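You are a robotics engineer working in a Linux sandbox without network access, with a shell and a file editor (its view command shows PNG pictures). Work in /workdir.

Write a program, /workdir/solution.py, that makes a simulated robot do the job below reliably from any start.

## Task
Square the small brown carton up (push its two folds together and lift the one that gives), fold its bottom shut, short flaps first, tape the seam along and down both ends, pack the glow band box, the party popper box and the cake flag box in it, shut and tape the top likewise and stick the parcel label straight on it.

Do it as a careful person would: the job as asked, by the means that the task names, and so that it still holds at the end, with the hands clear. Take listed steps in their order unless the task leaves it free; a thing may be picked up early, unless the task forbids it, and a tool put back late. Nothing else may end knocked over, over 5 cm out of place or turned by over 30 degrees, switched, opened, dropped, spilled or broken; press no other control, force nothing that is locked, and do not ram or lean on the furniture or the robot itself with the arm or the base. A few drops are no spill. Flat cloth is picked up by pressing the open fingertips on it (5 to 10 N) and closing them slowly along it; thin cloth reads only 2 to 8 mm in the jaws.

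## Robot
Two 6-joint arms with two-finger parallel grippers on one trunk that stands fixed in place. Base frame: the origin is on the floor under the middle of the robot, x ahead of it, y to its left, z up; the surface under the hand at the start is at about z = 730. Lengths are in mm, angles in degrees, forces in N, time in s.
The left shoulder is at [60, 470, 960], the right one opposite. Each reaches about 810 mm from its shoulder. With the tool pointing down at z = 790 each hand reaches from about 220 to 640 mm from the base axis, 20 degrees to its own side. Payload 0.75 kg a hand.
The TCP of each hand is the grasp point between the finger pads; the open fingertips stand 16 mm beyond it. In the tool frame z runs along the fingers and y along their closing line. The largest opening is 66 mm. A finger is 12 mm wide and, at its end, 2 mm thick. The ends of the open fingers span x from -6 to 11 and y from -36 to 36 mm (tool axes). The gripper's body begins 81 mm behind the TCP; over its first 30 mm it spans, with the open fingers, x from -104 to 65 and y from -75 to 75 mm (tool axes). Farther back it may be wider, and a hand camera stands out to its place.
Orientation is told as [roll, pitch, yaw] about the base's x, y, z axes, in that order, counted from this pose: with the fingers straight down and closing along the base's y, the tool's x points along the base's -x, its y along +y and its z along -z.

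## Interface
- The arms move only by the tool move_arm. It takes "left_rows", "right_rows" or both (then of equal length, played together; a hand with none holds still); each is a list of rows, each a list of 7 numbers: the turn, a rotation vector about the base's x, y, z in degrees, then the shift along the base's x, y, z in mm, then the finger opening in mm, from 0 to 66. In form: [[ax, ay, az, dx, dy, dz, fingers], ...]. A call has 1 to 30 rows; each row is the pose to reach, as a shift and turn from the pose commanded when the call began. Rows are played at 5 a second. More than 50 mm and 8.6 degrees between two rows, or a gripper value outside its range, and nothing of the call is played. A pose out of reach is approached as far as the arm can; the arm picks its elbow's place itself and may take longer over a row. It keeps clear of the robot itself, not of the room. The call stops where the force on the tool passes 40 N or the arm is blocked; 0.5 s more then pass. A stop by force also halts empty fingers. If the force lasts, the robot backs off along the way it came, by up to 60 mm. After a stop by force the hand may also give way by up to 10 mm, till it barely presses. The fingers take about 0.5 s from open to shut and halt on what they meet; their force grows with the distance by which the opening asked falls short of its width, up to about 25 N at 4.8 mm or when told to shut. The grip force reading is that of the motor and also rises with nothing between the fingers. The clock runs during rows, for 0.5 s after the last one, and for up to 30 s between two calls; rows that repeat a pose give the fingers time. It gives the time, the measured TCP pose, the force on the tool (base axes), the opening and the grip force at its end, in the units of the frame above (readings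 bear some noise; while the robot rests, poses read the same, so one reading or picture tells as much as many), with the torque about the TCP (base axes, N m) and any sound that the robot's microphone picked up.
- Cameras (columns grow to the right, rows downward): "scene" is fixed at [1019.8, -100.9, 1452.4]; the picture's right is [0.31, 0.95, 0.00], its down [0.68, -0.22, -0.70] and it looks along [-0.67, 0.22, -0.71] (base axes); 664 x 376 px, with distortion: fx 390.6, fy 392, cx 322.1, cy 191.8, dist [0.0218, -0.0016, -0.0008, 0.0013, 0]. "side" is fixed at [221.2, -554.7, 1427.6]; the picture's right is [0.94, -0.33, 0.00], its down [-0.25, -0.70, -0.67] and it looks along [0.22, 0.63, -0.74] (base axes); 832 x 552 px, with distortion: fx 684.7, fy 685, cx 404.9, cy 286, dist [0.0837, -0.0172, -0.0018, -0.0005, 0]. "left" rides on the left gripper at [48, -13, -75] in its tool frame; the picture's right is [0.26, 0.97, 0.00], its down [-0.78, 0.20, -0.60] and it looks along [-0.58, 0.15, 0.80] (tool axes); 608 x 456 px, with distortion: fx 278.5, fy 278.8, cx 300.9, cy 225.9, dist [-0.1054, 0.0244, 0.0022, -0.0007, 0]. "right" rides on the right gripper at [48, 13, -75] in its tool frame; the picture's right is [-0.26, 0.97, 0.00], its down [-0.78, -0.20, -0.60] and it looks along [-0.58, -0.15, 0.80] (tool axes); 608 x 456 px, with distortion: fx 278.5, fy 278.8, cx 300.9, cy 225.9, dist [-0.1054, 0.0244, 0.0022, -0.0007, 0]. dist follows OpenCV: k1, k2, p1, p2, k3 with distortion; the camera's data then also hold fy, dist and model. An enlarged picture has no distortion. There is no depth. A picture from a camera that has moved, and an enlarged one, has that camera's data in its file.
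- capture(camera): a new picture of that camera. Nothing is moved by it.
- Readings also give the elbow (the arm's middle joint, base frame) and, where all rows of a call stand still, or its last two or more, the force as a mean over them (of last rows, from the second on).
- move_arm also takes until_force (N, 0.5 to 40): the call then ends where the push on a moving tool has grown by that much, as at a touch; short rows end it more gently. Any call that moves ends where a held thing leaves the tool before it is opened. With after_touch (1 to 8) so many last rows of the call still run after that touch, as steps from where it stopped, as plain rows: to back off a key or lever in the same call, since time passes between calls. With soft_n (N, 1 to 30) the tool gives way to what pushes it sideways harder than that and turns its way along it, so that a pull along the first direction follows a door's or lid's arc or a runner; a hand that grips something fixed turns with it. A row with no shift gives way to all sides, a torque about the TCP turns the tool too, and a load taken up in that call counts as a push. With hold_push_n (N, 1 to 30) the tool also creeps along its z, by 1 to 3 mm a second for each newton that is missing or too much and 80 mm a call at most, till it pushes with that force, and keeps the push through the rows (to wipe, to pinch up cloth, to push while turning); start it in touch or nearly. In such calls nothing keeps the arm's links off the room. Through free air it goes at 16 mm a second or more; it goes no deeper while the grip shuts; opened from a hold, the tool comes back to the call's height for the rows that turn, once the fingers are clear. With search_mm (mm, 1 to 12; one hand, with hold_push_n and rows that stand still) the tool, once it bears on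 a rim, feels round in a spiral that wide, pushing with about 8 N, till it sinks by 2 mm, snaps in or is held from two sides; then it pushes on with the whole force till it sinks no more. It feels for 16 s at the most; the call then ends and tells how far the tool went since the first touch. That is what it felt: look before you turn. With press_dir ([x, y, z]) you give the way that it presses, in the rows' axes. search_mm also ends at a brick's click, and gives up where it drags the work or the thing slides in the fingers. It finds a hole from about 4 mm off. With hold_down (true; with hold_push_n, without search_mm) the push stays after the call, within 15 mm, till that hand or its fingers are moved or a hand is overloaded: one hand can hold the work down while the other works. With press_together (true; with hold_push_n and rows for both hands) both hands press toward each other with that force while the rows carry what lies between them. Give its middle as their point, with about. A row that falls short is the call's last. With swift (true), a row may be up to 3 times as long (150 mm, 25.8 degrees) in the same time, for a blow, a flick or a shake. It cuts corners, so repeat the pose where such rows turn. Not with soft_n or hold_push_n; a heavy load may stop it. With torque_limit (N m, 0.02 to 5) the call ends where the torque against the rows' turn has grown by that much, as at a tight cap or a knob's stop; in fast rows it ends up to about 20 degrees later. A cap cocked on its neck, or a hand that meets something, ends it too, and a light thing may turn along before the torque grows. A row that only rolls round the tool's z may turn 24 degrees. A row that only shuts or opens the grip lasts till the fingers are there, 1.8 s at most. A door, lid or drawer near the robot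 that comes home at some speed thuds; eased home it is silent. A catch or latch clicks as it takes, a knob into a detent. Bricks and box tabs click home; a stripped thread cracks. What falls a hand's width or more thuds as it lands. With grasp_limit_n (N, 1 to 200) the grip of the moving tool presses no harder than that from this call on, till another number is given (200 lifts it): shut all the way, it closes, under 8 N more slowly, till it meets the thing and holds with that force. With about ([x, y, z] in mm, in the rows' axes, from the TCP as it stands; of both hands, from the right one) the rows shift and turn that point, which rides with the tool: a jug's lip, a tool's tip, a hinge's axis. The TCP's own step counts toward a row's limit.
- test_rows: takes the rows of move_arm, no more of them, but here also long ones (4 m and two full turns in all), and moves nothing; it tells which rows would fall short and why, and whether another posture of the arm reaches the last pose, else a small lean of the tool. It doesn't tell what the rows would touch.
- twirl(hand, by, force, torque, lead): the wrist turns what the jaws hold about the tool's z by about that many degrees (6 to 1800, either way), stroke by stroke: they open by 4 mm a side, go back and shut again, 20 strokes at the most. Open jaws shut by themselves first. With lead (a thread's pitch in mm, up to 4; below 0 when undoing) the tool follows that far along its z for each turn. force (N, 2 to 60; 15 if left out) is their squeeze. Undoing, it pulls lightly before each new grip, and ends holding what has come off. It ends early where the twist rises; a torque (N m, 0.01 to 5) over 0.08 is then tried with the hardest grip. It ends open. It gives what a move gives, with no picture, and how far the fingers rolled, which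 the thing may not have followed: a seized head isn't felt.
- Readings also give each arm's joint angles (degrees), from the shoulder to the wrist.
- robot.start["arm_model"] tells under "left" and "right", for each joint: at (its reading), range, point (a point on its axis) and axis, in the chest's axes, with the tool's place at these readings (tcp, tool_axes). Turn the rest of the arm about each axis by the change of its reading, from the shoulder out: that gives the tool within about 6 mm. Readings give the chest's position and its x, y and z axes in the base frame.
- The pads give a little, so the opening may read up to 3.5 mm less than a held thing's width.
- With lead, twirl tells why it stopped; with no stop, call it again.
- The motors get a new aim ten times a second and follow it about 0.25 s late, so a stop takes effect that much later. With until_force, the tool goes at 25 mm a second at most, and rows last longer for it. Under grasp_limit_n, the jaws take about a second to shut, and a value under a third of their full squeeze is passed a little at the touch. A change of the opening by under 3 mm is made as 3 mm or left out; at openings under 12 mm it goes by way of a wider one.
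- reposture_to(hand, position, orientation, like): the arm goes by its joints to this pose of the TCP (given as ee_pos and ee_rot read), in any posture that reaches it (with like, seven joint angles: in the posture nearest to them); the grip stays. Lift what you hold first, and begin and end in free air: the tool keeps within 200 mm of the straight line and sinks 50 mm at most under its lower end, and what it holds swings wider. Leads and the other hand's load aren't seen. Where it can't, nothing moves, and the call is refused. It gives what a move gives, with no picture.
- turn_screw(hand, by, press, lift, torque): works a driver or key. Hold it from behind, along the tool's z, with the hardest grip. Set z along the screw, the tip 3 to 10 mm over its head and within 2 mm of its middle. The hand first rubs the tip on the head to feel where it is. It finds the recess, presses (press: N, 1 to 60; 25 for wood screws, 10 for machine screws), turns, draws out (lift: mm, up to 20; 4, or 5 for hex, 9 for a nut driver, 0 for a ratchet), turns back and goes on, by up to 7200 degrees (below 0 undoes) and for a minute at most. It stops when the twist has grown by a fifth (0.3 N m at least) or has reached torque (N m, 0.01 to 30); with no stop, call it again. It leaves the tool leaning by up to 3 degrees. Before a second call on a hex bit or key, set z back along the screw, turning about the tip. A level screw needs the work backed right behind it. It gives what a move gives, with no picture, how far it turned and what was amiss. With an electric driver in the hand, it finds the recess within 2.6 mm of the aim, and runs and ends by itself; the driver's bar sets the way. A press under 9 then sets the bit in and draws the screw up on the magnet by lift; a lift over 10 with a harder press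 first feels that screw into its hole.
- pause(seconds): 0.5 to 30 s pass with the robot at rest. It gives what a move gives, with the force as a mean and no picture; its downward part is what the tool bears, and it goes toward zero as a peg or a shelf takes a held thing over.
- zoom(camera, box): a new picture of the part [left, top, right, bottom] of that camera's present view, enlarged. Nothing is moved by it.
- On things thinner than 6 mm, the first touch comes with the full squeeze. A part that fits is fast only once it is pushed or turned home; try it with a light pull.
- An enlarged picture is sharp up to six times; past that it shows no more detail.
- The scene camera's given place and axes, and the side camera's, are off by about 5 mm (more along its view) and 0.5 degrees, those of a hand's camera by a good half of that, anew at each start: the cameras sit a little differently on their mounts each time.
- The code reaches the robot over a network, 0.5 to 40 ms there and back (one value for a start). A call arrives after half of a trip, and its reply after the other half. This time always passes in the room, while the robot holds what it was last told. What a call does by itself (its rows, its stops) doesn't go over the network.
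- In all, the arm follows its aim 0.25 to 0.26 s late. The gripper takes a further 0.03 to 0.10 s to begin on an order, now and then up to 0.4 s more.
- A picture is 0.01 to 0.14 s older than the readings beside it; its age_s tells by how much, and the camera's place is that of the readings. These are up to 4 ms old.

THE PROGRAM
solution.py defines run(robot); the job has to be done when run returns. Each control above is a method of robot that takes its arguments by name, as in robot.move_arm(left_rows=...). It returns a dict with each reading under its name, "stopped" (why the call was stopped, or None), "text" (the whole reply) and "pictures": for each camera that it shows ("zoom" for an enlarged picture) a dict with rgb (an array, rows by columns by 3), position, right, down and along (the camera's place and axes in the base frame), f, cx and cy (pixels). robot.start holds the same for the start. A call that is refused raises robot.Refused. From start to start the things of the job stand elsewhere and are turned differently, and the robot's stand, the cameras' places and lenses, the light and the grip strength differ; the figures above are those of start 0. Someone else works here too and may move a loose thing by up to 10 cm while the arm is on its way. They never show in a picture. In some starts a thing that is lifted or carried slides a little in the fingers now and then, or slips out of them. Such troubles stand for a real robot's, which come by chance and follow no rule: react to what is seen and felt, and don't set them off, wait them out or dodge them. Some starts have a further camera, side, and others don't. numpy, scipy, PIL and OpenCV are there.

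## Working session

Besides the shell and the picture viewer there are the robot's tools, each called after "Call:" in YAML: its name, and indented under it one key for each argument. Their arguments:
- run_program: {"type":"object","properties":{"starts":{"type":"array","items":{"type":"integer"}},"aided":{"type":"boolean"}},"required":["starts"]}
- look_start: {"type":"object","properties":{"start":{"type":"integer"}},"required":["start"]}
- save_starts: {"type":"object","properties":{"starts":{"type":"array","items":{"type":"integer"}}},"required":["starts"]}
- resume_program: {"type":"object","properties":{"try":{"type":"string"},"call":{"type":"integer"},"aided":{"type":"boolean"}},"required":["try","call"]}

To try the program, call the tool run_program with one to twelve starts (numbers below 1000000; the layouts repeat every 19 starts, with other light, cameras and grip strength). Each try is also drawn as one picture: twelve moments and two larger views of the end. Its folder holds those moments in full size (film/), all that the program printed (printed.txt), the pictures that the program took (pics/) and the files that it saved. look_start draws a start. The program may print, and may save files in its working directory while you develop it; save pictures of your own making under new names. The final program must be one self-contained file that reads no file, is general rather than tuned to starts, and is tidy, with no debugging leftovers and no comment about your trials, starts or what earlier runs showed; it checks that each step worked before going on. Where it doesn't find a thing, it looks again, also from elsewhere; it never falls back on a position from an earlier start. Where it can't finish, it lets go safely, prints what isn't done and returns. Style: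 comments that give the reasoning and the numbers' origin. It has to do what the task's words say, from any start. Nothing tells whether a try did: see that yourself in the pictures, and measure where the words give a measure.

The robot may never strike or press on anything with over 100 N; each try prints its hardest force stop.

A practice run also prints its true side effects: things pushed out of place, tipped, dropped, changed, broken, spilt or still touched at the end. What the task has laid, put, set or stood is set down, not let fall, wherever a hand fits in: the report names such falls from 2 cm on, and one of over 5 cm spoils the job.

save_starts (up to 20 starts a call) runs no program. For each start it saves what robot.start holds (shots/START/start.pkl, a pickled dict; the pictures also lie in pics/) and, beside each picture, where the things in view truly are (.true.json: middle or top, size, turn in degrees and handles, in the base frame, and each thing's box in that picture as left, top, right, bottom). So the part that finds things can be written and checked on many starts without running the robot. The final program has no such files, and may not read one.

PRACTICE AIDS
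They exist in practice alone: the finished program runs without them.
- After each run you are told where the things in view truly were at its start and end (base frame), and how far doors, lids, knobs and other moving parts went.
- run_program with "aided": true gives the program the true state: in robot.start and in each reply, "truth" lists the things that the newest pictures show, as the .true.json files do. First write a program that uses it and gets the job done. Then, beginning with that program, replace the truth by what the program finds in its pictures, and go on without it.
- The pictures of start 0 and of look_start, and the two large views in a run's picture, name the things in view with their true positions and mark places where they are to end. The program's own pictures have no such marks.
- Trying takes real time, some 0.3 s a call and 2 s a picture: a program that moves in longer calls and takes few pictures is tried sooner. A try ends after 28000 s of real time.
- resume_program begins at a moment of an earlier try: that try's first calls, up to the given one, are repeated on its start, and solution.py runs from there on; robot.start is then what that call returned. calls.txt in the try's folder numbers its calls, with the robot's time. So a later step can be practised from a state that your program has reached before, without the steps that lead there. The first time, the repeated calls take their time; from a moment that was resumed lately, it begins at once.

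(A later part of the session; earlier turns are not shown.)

```bash
cd /workdir; ls; ls w; cat w/core.py
```

```text
pics
runs
shots
solution.py
start0
w
an1.py
an2.py
an3.py
an4.py
an5.py
base.py
bot.py
core.py
dev.py
dry.py
e1.py
e10.py
e11.py
e12.py
e13.py
e14.py
e15.py
e16.py
e17.py
e18.py
e19.py
e2.py
e3.py
e4.py
e5.py
e6.py
e7.py
e8.py
e9.py
fl.py
gunlib.py
last.sh
lay.py
m1.png
m2.png
mk.sh
mont.py
ortho.py
rl.py
sfm.py
import numpy as np, cv2
from scipy.spatial.transform import Rotation
from scipy.optimize import least_squares

HANDS = ('left', 'right')
X, Y, Z = np.eye(3)
DOWN = np.diag([-1., 1, -1])
TABLE = 730.


class Trouble(Exception):
    """A step that did not work and cannot be mended."""


def turn(vector):
    return Rotation.from_rotvec(np.asarray(vector, float), degrees=True).as_matrix()


def rotvec(R):
    return Rotation.from_matrix(R).as_rotvec(degrees=True)


def Rx(a):
    c, s = cos(a), sin(a)
    return np.array([[1, 0, 0], [0, c, -s], [0, s, c]])


def Ry(a):
    c, s = cos(a), sin(a)
    return np.array([[c, 0, s], [0, 1, 0], [-s, 0, c]])


def Rz(a):
    c, s = cos(a), sin(a)
    return np.array([[c, -s, 0], [s, c, 0], [0, 0, 1]])


def cos(a):
    return np.cos(np.radians(a))


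def sin(a):
    return np.sin(np.radians(a))


def atan2(y, x):
    return np.degrees(np.arctan2(y, x))


def wrap(a, period=360.):
    return (a + period / 2) % period - period / 2


def norm(v):
    return float(np.linalg.norm(v))


def unit(v):
    return np.asarray(v, float) / norm(v)


def vec(*values):
    return np.array(values, float)


def heading(az):
    return vec(cos(az), sin(az), 0)


def lean(az, tilt, roll=0.):
    return Rz(az) @ Ry(-tilt) @ DOWN @ Rz(roll)


def tool(z, y):
    z = unit(z)
    y = unit(y - z * (z @ y))
    return np.column_stack([np.cross(y, z), y, z])


SIGN = {'left': -1, 'right': 1}
LIMITS = np.array([[-175, 175], [-104, 70], [2, 178], [-175, 175], [-105, 126], [-175, 175]], float)
STIFFNESS = np.array([3.6, 7., 5.5, 1.3, 2., 1.])
UPPER, KINK, FORE, HAND = np.hypot(60, 300), atan2(60, 300), 300., 199.7


def shoulder(h):
    return vec(60, -470 * SIGN[h], 960)


def links(h, q):
    s = SIGN[h]
    upper = Rz(s * q[0]) @ Ry(q[1])
    fore = upper @ Ry(q[2])
    elbow = shoulder(h) + upper @ vec(60, 0, 300)
    wrist = elbow + FORE * fore[:, 2]
    R = fore @ Rz(s * q[3]) @ Ry(q[4]) @ Rz(s * q[5])
    return elbow, wrist, wrist + HAND * R[:, 2], R


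def forward(h, q):
    return links(h, q)[2:]


def inverse(h, p, R, near=None):
    s = SIGN[h]
    w = p - HAND * R[:, 2] - shoulder(h)
    c = (w @ w - UPPER ** 2 - FORE ** 2) / (2 * UPPER * FORE)
    if abs(c) > 1:
        return None
    bend, waist = np.degrees(np.arccos(c)), atan2(w[1], w[0])
    rise = atan2(np.hypot(w[0], w[1]), w[2]) - atan2(FORE * sin(bend), UPPER + FORE * c)
    M = (Rz(waist) @ Ry(rise + bend)).T @ R
    q = vec(s * waist, rise - KINK, bend + KINK, s * atan2(M[1, 2], M[0, 2]),
            np.degrees(np.arccos(np.clip(M[2, 2], -1, 1))), s * atan2(M[2, 1], -M[2, 0]))
    if near is None:
        return q
    options = [q, q * vec(1, 1, 1, 1, -1, 1) + vec(0, 0, 0, 180, 0, 180)]
    options = [near + wrap(o - near) for o in options]
    return min(options, key=lambda o: np.abs(o - near).sum())


def give(h, q, force):
    if not np.any(force):
        return np.zeros(6)
    p = forward(h, q)[0]
    levers = np.array([forward(h, q + step)[0] - p for step in np.eye(6) * .01]) / np.radians(.01) / 1000
    return levers @ force / STIFFNESS


def margin(q):
    return -180. if q is None else float(min((q - LIMITS[:, 0]).min(), (LIMITS[:, 1] - q).min()))


class Arms:
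    def __init__(self, robot):
        self.robot, self.last = robot, robot.start
        self.offset = {h: np.zeros(6) for h in HANDS}
        self.grip = {h: self.last[h + '_width'] for h in HANDS}
        self.aim, self.push, self.sent, self.sense, self.trim = {}, {}, {}, {}, {}
        for h in HANDS:
            self.adopt(h)

    def call(self, name, **arguments):
        self.last = getattr(self.robot, name)(**arguments)
        return self.last

    def reading(self, h):
        coarse = np.delete(np.array(self.last[h + '_joint angles'], float), 2)
        R = Rotation.from_euler('xyz', self.last[h + '_ee_rot'], degrees=True).as_matrix() @ DOWN
        fine = inverse(h, np.array(self.last[h + '_ee_pos'], float), R, coarse)
        return coarse if fine is None or np.abs(fine - coarse).max() > .5 else fine

    def joints(self, h):
        return self.reading(h) + self.offset[h]

    def pose(self, h):
        return forward(h, self.joints(h))

    def goal(self, h):
        return forward(h, self.aim[h])

    def error(self, h):
        return self.pose(h)[0] - self.goal(h)[0]

    def width(self, h):
        return self.last[h + '_width']

    def adopt(self, h):
        self.aim[h], self.sent[h] = self.joints(h), self.reading(h)
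        self.sense[h], self.trim[h], self.push[h] = np.zeros(6), np.zeros(6), np.zeros(3)

    def lag(self, h, q, sense):
        out = np.hypot(*(links(h, q)[1] - shoulder(h))[:2])
        middle = vec(0, .11 + .0023 * out, .385, 0, .075, 0)
        band = vec(.205, .62 + .00077 * out, .505, .3, .295, .3)
        return middle - sense * band + self.trim[h]

    def jump(self, h, p, R, flipped=False):
        q = inverse(h, p, R)
        if flipped and q is not None:
            q = wrap(q * vec(1, 1, 1, 1, -1, 1) + vec(0, 0, 0, 180, 0, 180))
        if margin(q) < 2:
            raise Trouble(f'the {h} arm does not reach {np.round(p)}')
        self.jump_joints(h, q)

    def jump_joints(self, h, q):
        sense, self.trim[h] = np.sign(q - self.aim[h]), np.zeros(6)
        sent = q - self.offset[h] - self.lag(h, q, sense)
        p, R = forward(h, sent)
        self.call('reposture_to', hand=h, position=p.tolist(), like=np.insert(sent, 2, 0).tolist(),
                  orientation=Rotation.from_matrix(R @ DOWN).as_euler('xyz', degrees=True).tolist())
        self.aim[h], self.sent[h], self.sense[h] = q, sent, sense

    def plan(self, way, step, twist):
        hands = [h for h in HANDS if any(h in stop for stop in way)]
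        now = {h: (*self.goal(h), self.grip[h], self.push[h]) for h in hands}
        q, rows = dict(self.aim), []
        for stop in way:
            to = {h: [a if b is None else b for a, b in zip(now[h], (*stop.get(h, ()), *[None] * 4))] for h in hands}
            spin = {h: rotvec(to[h][1] @ now[h][1].T) for h in hands}
            count = int(max(max(norm(to[h][0] - now[h][0]) / step, norm(spin[h]) / twist, norm(to[h][3] - now[h][3]) / 4) for h in hands) - 1e-6) + 1
            for t in np.arange(1, count + 1) / count:
                for h in hands:
                    p = now[h][0] + t * (to[h][0] - now[h][0])
                    q[h] = inverse(h, p, turn(t * spin[h]) @ now[h][1], q[h])
                    if q[h] is None or margin(q[h] - self.offset[h]) < 1:
                        raise Trouble(f'the {h} arm does not reach {np.round(p)} {q[h]}')
                rows.append({h: (q[h], *(now[h][k] + t * (to[h][k] - now[h][k]) for k in (2, 3))) for h in hands})
            now = to
        return rows

    def play(self, rows, **options):
        hands = list(rows[0])
        sent, sense, steps = dict(self.sent), dict(self.sense), []
        wish = {h: self.aim[h] + give(h, self.aim[h], self.push[h]) for h in hands}
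        for row in rows:
            before = dict(sent)
            for h, (q, _, push) in row.items():
                q = q + give(h, q, push)
                sense[h] = np.clip(sense[h] + (q - wish[h]) / .05, -1, 1)
                wish[h], sent[h] = q, q - self.offset[h] - self.lag(h, q, sense[h])
            ends = [(forward(h, before[h]), forward(h, sent[h])) for h in hands]
            parts = int(max(max(norm(b[0] - a[0]) / 49, norm(rotvec(b[1] @ a[1].T)) / 8.4) for a, b in ends)) + 1
            for t in np.arange(1, parts + 1) / parts:
                steps.append({h: (before[h] + t * (sent[h] - before[h]), sense[h], *row[h]) for h in hands})
        for first in range(0, len(steps), 30):
            batch, arguments = steps[first:first + 30], {}
            for h in hands:
                p0, R0 = forward(h, self.sent[h])
                poses = [(*forward(h, s[h][0]), s[h][3]) for s in batch]
                arguments[h + '_rows'] = [np.r_[rotvec(R @ R0.T), p - p0, g].tolist() for p, R, g in poses]
                self.sent[h], self.sense[h], self.aim[h], self.grip[h], self.push[h] = batch[-1][h]
            if self.call('move_arm', **arguments, **options)['stopped']:
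                for h in hands:
                    self.adopt(h)
                return False
        return True

    def move(self, way, step=40., twist=7., **options):
        return self.play(self.plan(way, step, twist), **options)

    def go(self, h, p=None, R=None, g=None, push=None, **options):
        return self.move([{h: (p, R, g, push)}], **options)

    def shift(self, h, by, **options):
        return self.go(h, self.goal(h)[0] + by, **options)

    def settle(self, *hands, within=.7, tries=3):
        for _ in range(tries):
            off = [h for h in hands if norm(self.error(h)) > within]
            if not off:
                break
            back, there = {}, {}
            for h in off:
                miss = self.aim[h] - self.joints(h)
                side = np.where(self.sense[h] < 0, -1., 1.)
                again = (miss * side < -.03) | (np.abs(self.sense[h]) < 1)
                self.trim[h] = self.trim[h] - np.clip(miss, -.6, .6)
                back[h] = (self.aim[h] - .4 * side * again, self.grip[h], self.push[h])
                there[h] = (self.aim[h], self.grip[h], self.push[h])
            self.play([back, back, there])
```

```bash
cd /workdir; cat w/dev.py; cat w/mk.sh; cat w/last.sh; cat w/rl.py; cat w/fl.py
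```

```text
import pickle, os, sys, json, copy, time
_log=open('log.txt','w') if os.getcwd().startswith('/workdir/runs') else sys.stdout
def print(*a):
    _log.write(' '.join(str(x) for x in a)+'\n'); _log.flush()
def F(v,n=1): return np.round(np.asarray(v,float),n).tolist()
CAL0={'right':dict(off=np.array([0.33,0.25,-0.48,-2.8,0.79,-1.61]),dt=np.array([.75,-.17,-1.75]),dr=np.array([-.12,.15,0])),
      'left':dict(off=np.array([-.36,-.09,-.24,1.88,-1.42,-.19]),dt=np.array([2.26,-1.6,-2.97]),dr=np.array([-.07,.25,0]))}
def project_(cam,P):
    P=np.atleast_2d(P)-np.array(cam['position']); z=P@np.array(cam['along']); x=P@np.array(cam['right'])/z; y=P@np.array(cam['down'])/z
    if 'dist' in cam:
        k1,k2,p1,p2,k3=cam['dist']; r=x*x+y*y; d=1+k1*r+k2*r*r+k3*r**3
        x,y=x*d+2*p1*x*y+p2*(r+2*x*x),y*d+p1*(r+2*y*y)+2*p2*x*y
    return np.column_stack([cam['f']*x+cam['cx'],cam.get('fy',cam['f'])*y+cam['cy']])
class Dev(Arms):
    def __init__(s,robot,resume=None,cal=CAL0):
        s.n=0; s.tr={}; s.hist={}; s.reads={}; s.mem={}; s.cams=dict(robot.start['pictures'])
        super().__init__(robot)
        if cal:
            s.offset={h:cal[h]['off'] for h in HANDS}
            for h in HANDS: s.adopt(h)
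        if resume:
            d=pickle.load(open(f'/workdir/runs/{resume[0]}/state.pkl','rb')); s.n=resume[1]; s.cams=d['cams']
            s.__dict__.update(copy.deepcopy(d['hist'][s.n])); s.hist={k:v for k,v in d['hist'].items() if k<=s.n}
        s.note(robot.start)
    def note(s,r):
        for t in r.get('truth',[]): s.tr[t['name'].replace('small brown ','')]=t
    def save(s):
        s.hist[s.n]=copy.deepcopy({k:getattr(s,k) for k in('aim','push','sent','sense','trim','grip','offset','mem','tr')})
        s.reads[s.n]={h:(s.joints(h),s.last[h+'_contact_force']) for h in HANDS}; pickle.dump(dict(hist=s.hist,cams=s.cams,reads=s.reads),open('state.pkl','wb'))
    def call(s,name,**a):
        r=getattr(s.robot,name)(**a); s.n+=1; s.note(r)
        if name not in('capture','zoom'):
            s.last=r
            if r['stopped']: print(f'#{s.n} STOPPED',r['stopped'])
            for l in r['text'].split('\n'):
                if 'ound' in l or 'hear' in l: print(f'#{s.n} SOUND',l[:200])
        s.save(); return r
    def jump_joints(s,h,q): super().jump_joints(h,q); s.save()
    def play(s,rows,**k): r=super().play(rows,**k); s.save(); return r
    def show(s,tag='',hs=HANDS):
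        L=s.last
        for h in hs:
            p,R=s.pose(h); pc,Rc=s.goal(h)
            print(f"#{s.n} {tag} {h[0]} p={F(p,0)} e={F(p-pc)} er={norm(rotvec(R@Rc.T)):.1f} F={F(L[h+'_contact_force'],0)} w={L[h+'_width']} q345={[int(v) for v in s.joints(h)[3:]]}".replace('.0,',',').replace('.0]',']').replace(', ',','))
    def cap(s,c): return s.call('capture',camera=c)['pictures'][c]
    def see(s,c,P,r):
        cam=s.cams[c]; u=project_(cam,P)[0]; k=r*cam['f']/((np.array(P)-cam['position'])@cam['along']); H,W=cam['rgb'].shape[:2]
        return s.call('zoom',camera=c,box=[int(v) for v in(max(0,u[0]-k),max(0,u[1]-k*H/W),min(W,u[0]+k),min(H,u[1]+k*H/W))])['pictures']['zoom']
    def wait(s,t): s.call('pause',seconds=t)
    def state(s,tag=''):
        t=s.tr; c=t['carton']; nm=lambda k:''.join(w[0] for w in k.split()[1:]).upper().replace('WALL','W')
        print(f"#{s.n} {tag} carton {F(c['centre'],0)} yaw {c['yaw']} tilt {c['tilt']}",' '.join(f"{nm(k)}={v['now']:.0f}" for k,v in sorted(t.items()) if 'now' in v and (abs(v['now'])>=.5) and k not in('carton back wall',)))
def tip(P,R,at=(0,0,16)): return np.array(P,float)-R@np.array(at,float),R
#!/bin/sh
cd /workdir; cat w/core.py w/dev.py $(for f in "$@"; do echo w/$f.py; done) > solution.py; python3 -c "import ast;ast.parse(open('solution.py').read())"
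[ -n "$NODRY" ] || python3 w/dry.py ${START:-0}
#!/bin/bash
# usage: w/last.sh [cols] [width] [pattern] : montage of the newest run's pictures
d=$(ls -d runs/*/ | sort | tail -1); python3 w/mont.py w/m1.png ${1:-3} ${2:-600} $(ls $d/pics/*.png | grep -v '/000_' | grep -E "${3:-.}"); echo $d; ls $d/pics/*.png | grep -v '/000_' | grep -E "${3:-.}" | xargs -n1 basename | tr '\n' ' '
SIDE={'left':1,'right':-1}
def roll(b,c0,az0,c1,az1,off,th=10,f=14,top=915,st=None):
    """c0,c1: wall middles at start/end; off: clamp offset (x,z) at start"""
    def at(c,az,rho,gap,f=0,up=0):
        u=heading(az); M=Rz(az-90)@Ry(rho); out={}
        for h,s in SIDE.items():
            R=M@Ry(-45)@lean(-90*s,90-th)
            out[h]=(*tip(c+M@vec(off[0],s*(113.7+gap),off[1])+up*Z,R,(-4,0,16)),50,-s*f*u)
        return out
    up=lambda c:vec(c[0],c[1],top)
    for h in HANDS: b.jump(h,*at(c0,az0,0,50,0,130)[h][:2],flipped=True)
    b.move([at(c0,az0,0,25,0,60),at(c0,az0,0,15)]); b.settle(*HANDS); b.move([at(c0,az0,0,0,f)],step=4); st('clamp')
    b.move([at(up(c0),az0,0,0,f)],step=20); st('up')
    b.move([at(up(c0+(c1-c0)*k),az0+(az1-az0)*k,90*k,0,f) for k in np.linspace(0,1,15)[1:]],step=20); st('rolled')
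    b.move([at(c1+15*Z,az1,90,0,f)],step=20); b.move([at(c1-2*Z,az1,90,0,f)],step=4); st('down')
    b.move([at(c1-2*Z,az1,90,0,0),at(c1,az1,90,15)],step=5); b.move([at(c1,az1,90,45,0,40),at(c1,az1,90,50,0,150)]); st('off')
def fold_short(b,c,az,st):
    u=heading(az); v=heading(az-90); H=c[2]+46.2
    def at(a,r,out=0,up=0,l=15):
        W={}
        for h,s in SIDE.items():
            R=tool(-s*sin(l)*u-cos(l)*Z,u)      # D405 on the far side
            P=vec(c[0],c[1],H)+s*u*(111.7+out-r*sin(a)+1.75*cos(a))+Z*(up+r*cos(a)+1.75*sin(a))
            W[h]=(*tip(P,R,(0,-s*35,16)),66)
        return W
    for h in HANDS: b.jump(h,*at(0,55,25,70)[h][:2])
    b.move([at(0,55,25,70),at(0,55,15)]); b.settle(*HANDS)
    for A in((0,15,30),(45,60),(75,90),(105,120),(135,)):
        b.move([at(a,np.interp(a,[0,60],[55,38]),l=np.interp(a,[60,135],[15,22])) for a in A],step=8); st(A[-1])
    b.move([at(a,38,l=20) for a in(120,100,80,60)]+[at(30,70,20,60)],step=15); st('off')
def swivel(b,c0,az0,c1,az1,st,h='right'):
    def at(k,up,g):
        az=az0+k*(az1-az0); c=c0+k*(c1-c0); v=heading(az-90)
        u=heading(az); return {h:(c-76.7*v-45*u+(126-24+up)*Z,tool(sin(25)*u-cos(25)*Z,-v),g)}
    b.jump(h,*at(0,80,50)[h][:2]); b.move([at(0,50,50),at(0,0,50)],step=20); b.move([at(0,0,0)]); b.move([at(0,0,0)]); st('grip')
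    b.move([at(k,3,0) for k in np.linspace(0,1,9)],step=15,twist=4); b.move([at(1,-1,0)]); b.settle(h); b.move([at(1,-1,40)]); b.move([at(1,60,40)]); st('turned')
def fold_long(b,c,az,st):
    v=heading(az-90); H=c[2]+50.3
    def at(a,r,out=0,up=0,f=0):
        W={}; l=np.interp(a,[30,80],[24,28])
        for h,s in SIDE.items():
            R=tool(-s*sin(l)*v-cos(l)*Z,v); n=s*v*cos(a)+Z*sin(a)
            P=vec(c[0],c[1],H)+s*v*(76.7+out-r*sin(a))+Z*(up+r*cos(a))+1.75*n
            W[h]=(*tip(P,R,(0,-s*35,16)),66,-f*n)
        return W
    for h in HANDS: b.jump(h,*at(0,55,25,50)[h][:2])
    b.move([at(0,55,25,50),at(0,55,15)]); b.settle(*HANDS)
    for A in((0,10,20),(30,),(45,60),(75,90)):
        b.move([at(a,np.interp(a,[0,60],[55,48]),f=np.interp(a,[0,40,90],[2,7,14])) for a in A],step=6); st(A[-1])
        if b.last['stopped']: return
    b.move([at(90,48,f=22)]); st('press')
    b.move([at(a,48) for a in(80,60,40)]+[at(20,70,30,30)],step=15); st('off')
```

```bash
cd /workdir; cat w/e4.py; cat w/gunlib.py; cat w/e19.py; cat w/dry.py; cat solution.py | tail -30; ls runs
```

```text
def gun(b,tag):
    b.cap('right'); t=b.tr['red tape gun']; p,R=b.pose('right'); d=R.T@unit(np.array(t['centre'])-t['handles'][0])
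    print(tag,{k:t[k] for k in t if k not in('name','size')},'in hand c',F(R.T@(t['centre']-p)),'h',F(R.T@(t['handles'][0]-p)),'beta',F(np.degrees(np.arctan2(d[2],d[0]))))
def run(robot):
    b=TBot(robot); h='right'; A=Rz(-5); G=np.array([454,-370,768.])
    P=G+A@[-56,-18,-5]; R=A@R0@Rz(-179.9)
    b.jump(h,P+[0,0,150],A@R0@Rz(-90)); b.go(h,None,R); b.go(h,P+[0,0,30],g=50); b.go(h,P); b.show('at',[h])
    b.go(h,g=0); b.go(h); b.show('shut',[h]); gun(b,'shut')
    N=G+A@[150,-18,-29]
    for a in (20,40,55,70):
        b.go(h,N+A@Ry(a)@A.T@(P-N)+[0,0,20],step=15); b.show('up',[h]); gun(b,f'up{a}')
    b.see('side',b.pose(h)[0]-[0,0,40],260);b.see('scene',b.pose(h)[0]-[0,0,40],260)
    b.by(h,[-60,0,40]); b.wait(3); gun(b,'wait')
    b.go(h,[400,-250,1030],lean(30,0,-90)); b.go(h,None,lean(30,45,0)); b.show('turned',[h]); gun(b,'turned');b.see('side',b.pose(h)[0]-[0,0,40],260); b.see('scene',b.pose(h)[0]-[0,0,40],260)
ROLLER=np.array([143,-53,0.])
def inhand(beta=48,o=(51.5,-18.5,41)):
    c,s=np.cos(np.radians(beta)),np.sin(np.radians(beta)); return np.array(o,float),np.array([[c,0,s],[0,-1,0],[s,0,-c]]).T
def gunR(az,al):
    d=Rz(az)[:,0]; Z=np.array([0,0,1.]); c,s=np.cos(np.radians(al)),np.sin(np.radians(al)); x=-(c*d+s*Z); y=-s*d+c*Z
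    return np.column_stack([x,y,np.cross(x,y)])
def guntool(P,az,al,ih=None):
    o,Q=ih or inhand(); R=gunR(az,al)@Q.T; return np.array(P,float)-R@(o+Q@ROLLER),R
def roller(b,ih=None):
    o,Q=ih or inhand(); p,R=b.pose('right'); return p+R@(o+Q@ROLLER)
def gun(b,tag):
    b.cap('right'); t=b.tr['red tape gun']; p,R=b.pose('right'); d=R.T@(np.array(t['centre'])-t['handles'][0])
    print(f'#{b.n}',tag,'roller',F(roller(b)),'F',F(b.force('right')),'foot',t['foot_top_z'][0],'c',F(R.T@(t['centre']-p)),'beta',F(np.degrees(np.arctan2(d[2],d[0]))),'yw',F(np.degrees(np.arctan2(-d[1],np.hypot(d[0],d[2])))),b.last['right_width'],[l for l in b.last['text'].split('\n') if 'ound' in l or 'hear' in l])
def run(robot):
    b=Dev(robot,resume=('032_start0',84)); c=vec(396,27,856); az=92; u=heading(az); v=heading(az-90); H=c[2]+46.2
    def st(t): b.cap('scene'); b.state(t)
    def at(a,r,out=0,up=0,l=15,f=0,g=66,w=0):
        W={}
        for h,s in SIDE.items():
            R=turn(-w*u)@tool(-s*sin(l)*u-cos(l)*Z,u); n=s*u*cos(a)+Z*sin(a)
            P=vec(c[0],c[1],H)+s*u*(111.7+out-r*sin(a))+Z*(up+r*cos(a))+1.75*n-15*v
            W[h]=(*tip(P,R,(0,-s*(g/2+(2 if a<140 else 0)),16)),g,-f*n)
        return W
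    down=lambda:b.move([at(60,38),at(90,38,f=5),at(110,38,l=18,f=6),at(125,38,l=22,f=7)],step=12)
    up=lambda:b.move([at(110,38,l=18,f=3),at(90,38),at(70,38),at(50,45,0,10)],step=12)
    b.move([at(50,45,0,10)])
    for k in range(3): down(); st('down'); up(); st('up')
    down(); st('down'); b.wait(30); b.wait(30); st('held'); up(); st('up'); b.wait(20); st('later')
    down()
    for a in(135,145,155,165,175):
        b.move([at(a,34,l=np.interp(a,[125,175],[20,8]),f=9,w=8)],step=5); st(a); b.show(a)
    b.see('scene',vec(400,20,920),300)
    b.move([at(a,34,l=15,f=3,w=8) for a in(150,130)],step=12); up(); st('up')
"""kinematic dry run of solution.py: python3 w/dry.py [start]"""
import sys,pickle,os,json,glob,numpy as np,traceback
os.chdir('/tmp'); src=open('/workdir/solution.py').read(); G={}; exec(compile(src,'solution.py','exec'),G)
from scipy.spatial.transform import Rotation as Ro
n=int(sys.argv[1]) if len(sys.argv)>1 else 0
sys.path.insert(0,'/workdir/w'); import lay
class R:
    class Refused(Exception): pass
    def __init__(s):
        s.start=pickle.load(open(f'/workdir/shots/{n}/start.pkl','rb')); s.start['truth']=[dict(t) for t in lay.things(n).values()]
        s.q={h:np.delete(np.array(s.start[h+'_joint angles'],float),2) for h in G['HANDS']}; s.w={h:66 for h in s.q}; s.calls=0; s.sing={}
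    def rep(s):
        r=dict(s.start,stopped=None,text='',truth=[]); s.calls+=1
        for h,q in s.q.items():
            if s.b is not None: q=s.b.aim[h]-s.b.offset[h]
            p,T=G['forward'](h,q); r.update({h+'_ee_pos':p,h+'_ee_rot':Ro.from_matrix(T@G['DOWN']).as_euler('xyz',degrees=True),h+'_joint angles':np.insert(q,2,0),h+'_width':round(s.b.grip[h],1)})
        return r
    def move_arm(s,**k): return s.rep()
    pause=move_arm
    def reposture_to(s,hand,like,**k): s.b.aim[hand]=np.delete(like,2)+s.b.offset[hand]; return s.rep()
    def capture(s,camera): return s.rep()
    def zoom(s,camera,box): r=s.rep(); r['pictures']={'zoom':s.start['pictures'][camera]}; return r
r=R(); A=G['Arms']; init=A.__init__; play=A.play; quiet=len(sys.argv)<3
def i2(self,*a,**k): r.b=self; init(self,*a,**k)
def p2(self,rows,**k):
    for h in rows[0]:
        Q=np.array([x[h][0] for x in rows]); m=np.abs(Q[:,4]).min(); mg=min(G['margin'](q) for q in Q)
        if m<18 or mg<5: print(f'  call {getattr(self,"n",0)+1} {h}: |q4| {m:.0f} margin {mg:.0f}',np.round(Q[-1]))
    return play(self,rows,**k)
A.__init__=i2; A.play=p2
if quiet: G['print']=lambda *a:None
try: G['run'](r); print('dry ok',r.calls)
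except Exception: print(''.join(traceback.format_exc().splitlines(True)[-9:]))
    b.move([at(a,38,l=20) for a in(120,100,80,60)]+[at(30,70,20,60)],step=15); st('off')
def swivel(b,c0,az0,c1,az1,st,h='right'):
    def at(k,up,g):
        az=az0+k*(az1-az0); c=c0+k*(c1-c0); v=heading(az-90)
        u=heading(az); return {h:(c-76.7*v-45*u+(126-24+up)*Z,tool(sin(25)*u-cos(25)*Z,-v),g)}
    b.jump(h,*at(0,80,50)[h][:2]); b.move([at(0,50,50),at(0,0,50)],step=20); b.move([at(0,0,0)]); b.move([at(0,0,0)]); st('grip')
    b.move([at(k,3,0) for k in np.linspace(0,1,9)],step=15,twist=4); b.move([at(1,-1,0)]); b.settle(h); b.move([at(1,-1,40)]); b.move([at(1,60,40)]); st('turned')
def fold_long(b,c,az,st):
    v=heading(az-90); H=c[2]+50.3
    def at(a,r,out=0,up=0,f=0):
        W={}; l=np.interp(a,[30,80],[24,28])
        for h,s in SIDE.items():
            R=tool(-s*sin(l)*v-cos(l)*Z,v); n=s*v*cos(a)+Z*sin(a)
            P=vec(c[0],c[1],H)+s*v*(76.7+out-r*sin(a))+Z*(up+r*cos(a))+1.75*n
            W[h]=(*tip(P,R,(0,-s*35,16)),66,-f*n)
        return W
    for h in HANDS: b.jump(h,*at(0,55,25,50)[h][:2])
    b.move([at(0,55,25,50),at(0,55,15)]); b.settle(*HANDS)
    for A in((0,10,20),(30,),(45,60),(75,90)):
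        b.move([at(a,np.interp(a,[0,60],[55,48]),f=np.interp(a,[0,40,90],[2,7,14])) for a in A],step=6); st(A[-1])
        if b.last['stopped']: return
    b.move([at(90,48,f=22)]); st('press')
    b.move([at(a,48) for a in(80,60,40)]+[at(20,70,30,30)],step=15); st('off')
def run(robot):
    b=Dev(robot,resume=('034_start0',121))
    def st(t): b.cap('scene'); b.state(t); b.show(t)
    b.move([{h:(b.goal(h)[0]+70*Z+SIDE[h]*50*Y,) for h in HANDS}])
    swivel(b,vec(397,27,856),92,vec(375,0,856),152,st)
    t=b.tr['carton']; az=t['yaw']+180+(0 if t['yaw']<0 else -360); c=vec(*t['centre'])+76.7*heading(az-90) if az>100 else vec(375,0,856); az=max(az,150)
    print(c,az); fold_long(b,c,az,st); b.cap('side')
002_start4
003_start0
004_start0
005_start0
006_start0
007_start0
008_start0
009_start0
010_start0
011_start0
011_start7
012_start0
013_start0
014_start0
015_start0
016_start0
017_start0
018_start0
019_start0
020_start0
021_start0
022_start0
023_start0
024_start0
025_start0
026_start0
027_start0
028_start0
029_start0
030_start0
031_start0
032_start0
033_start0
034_start0
035_start0
036_start0
```

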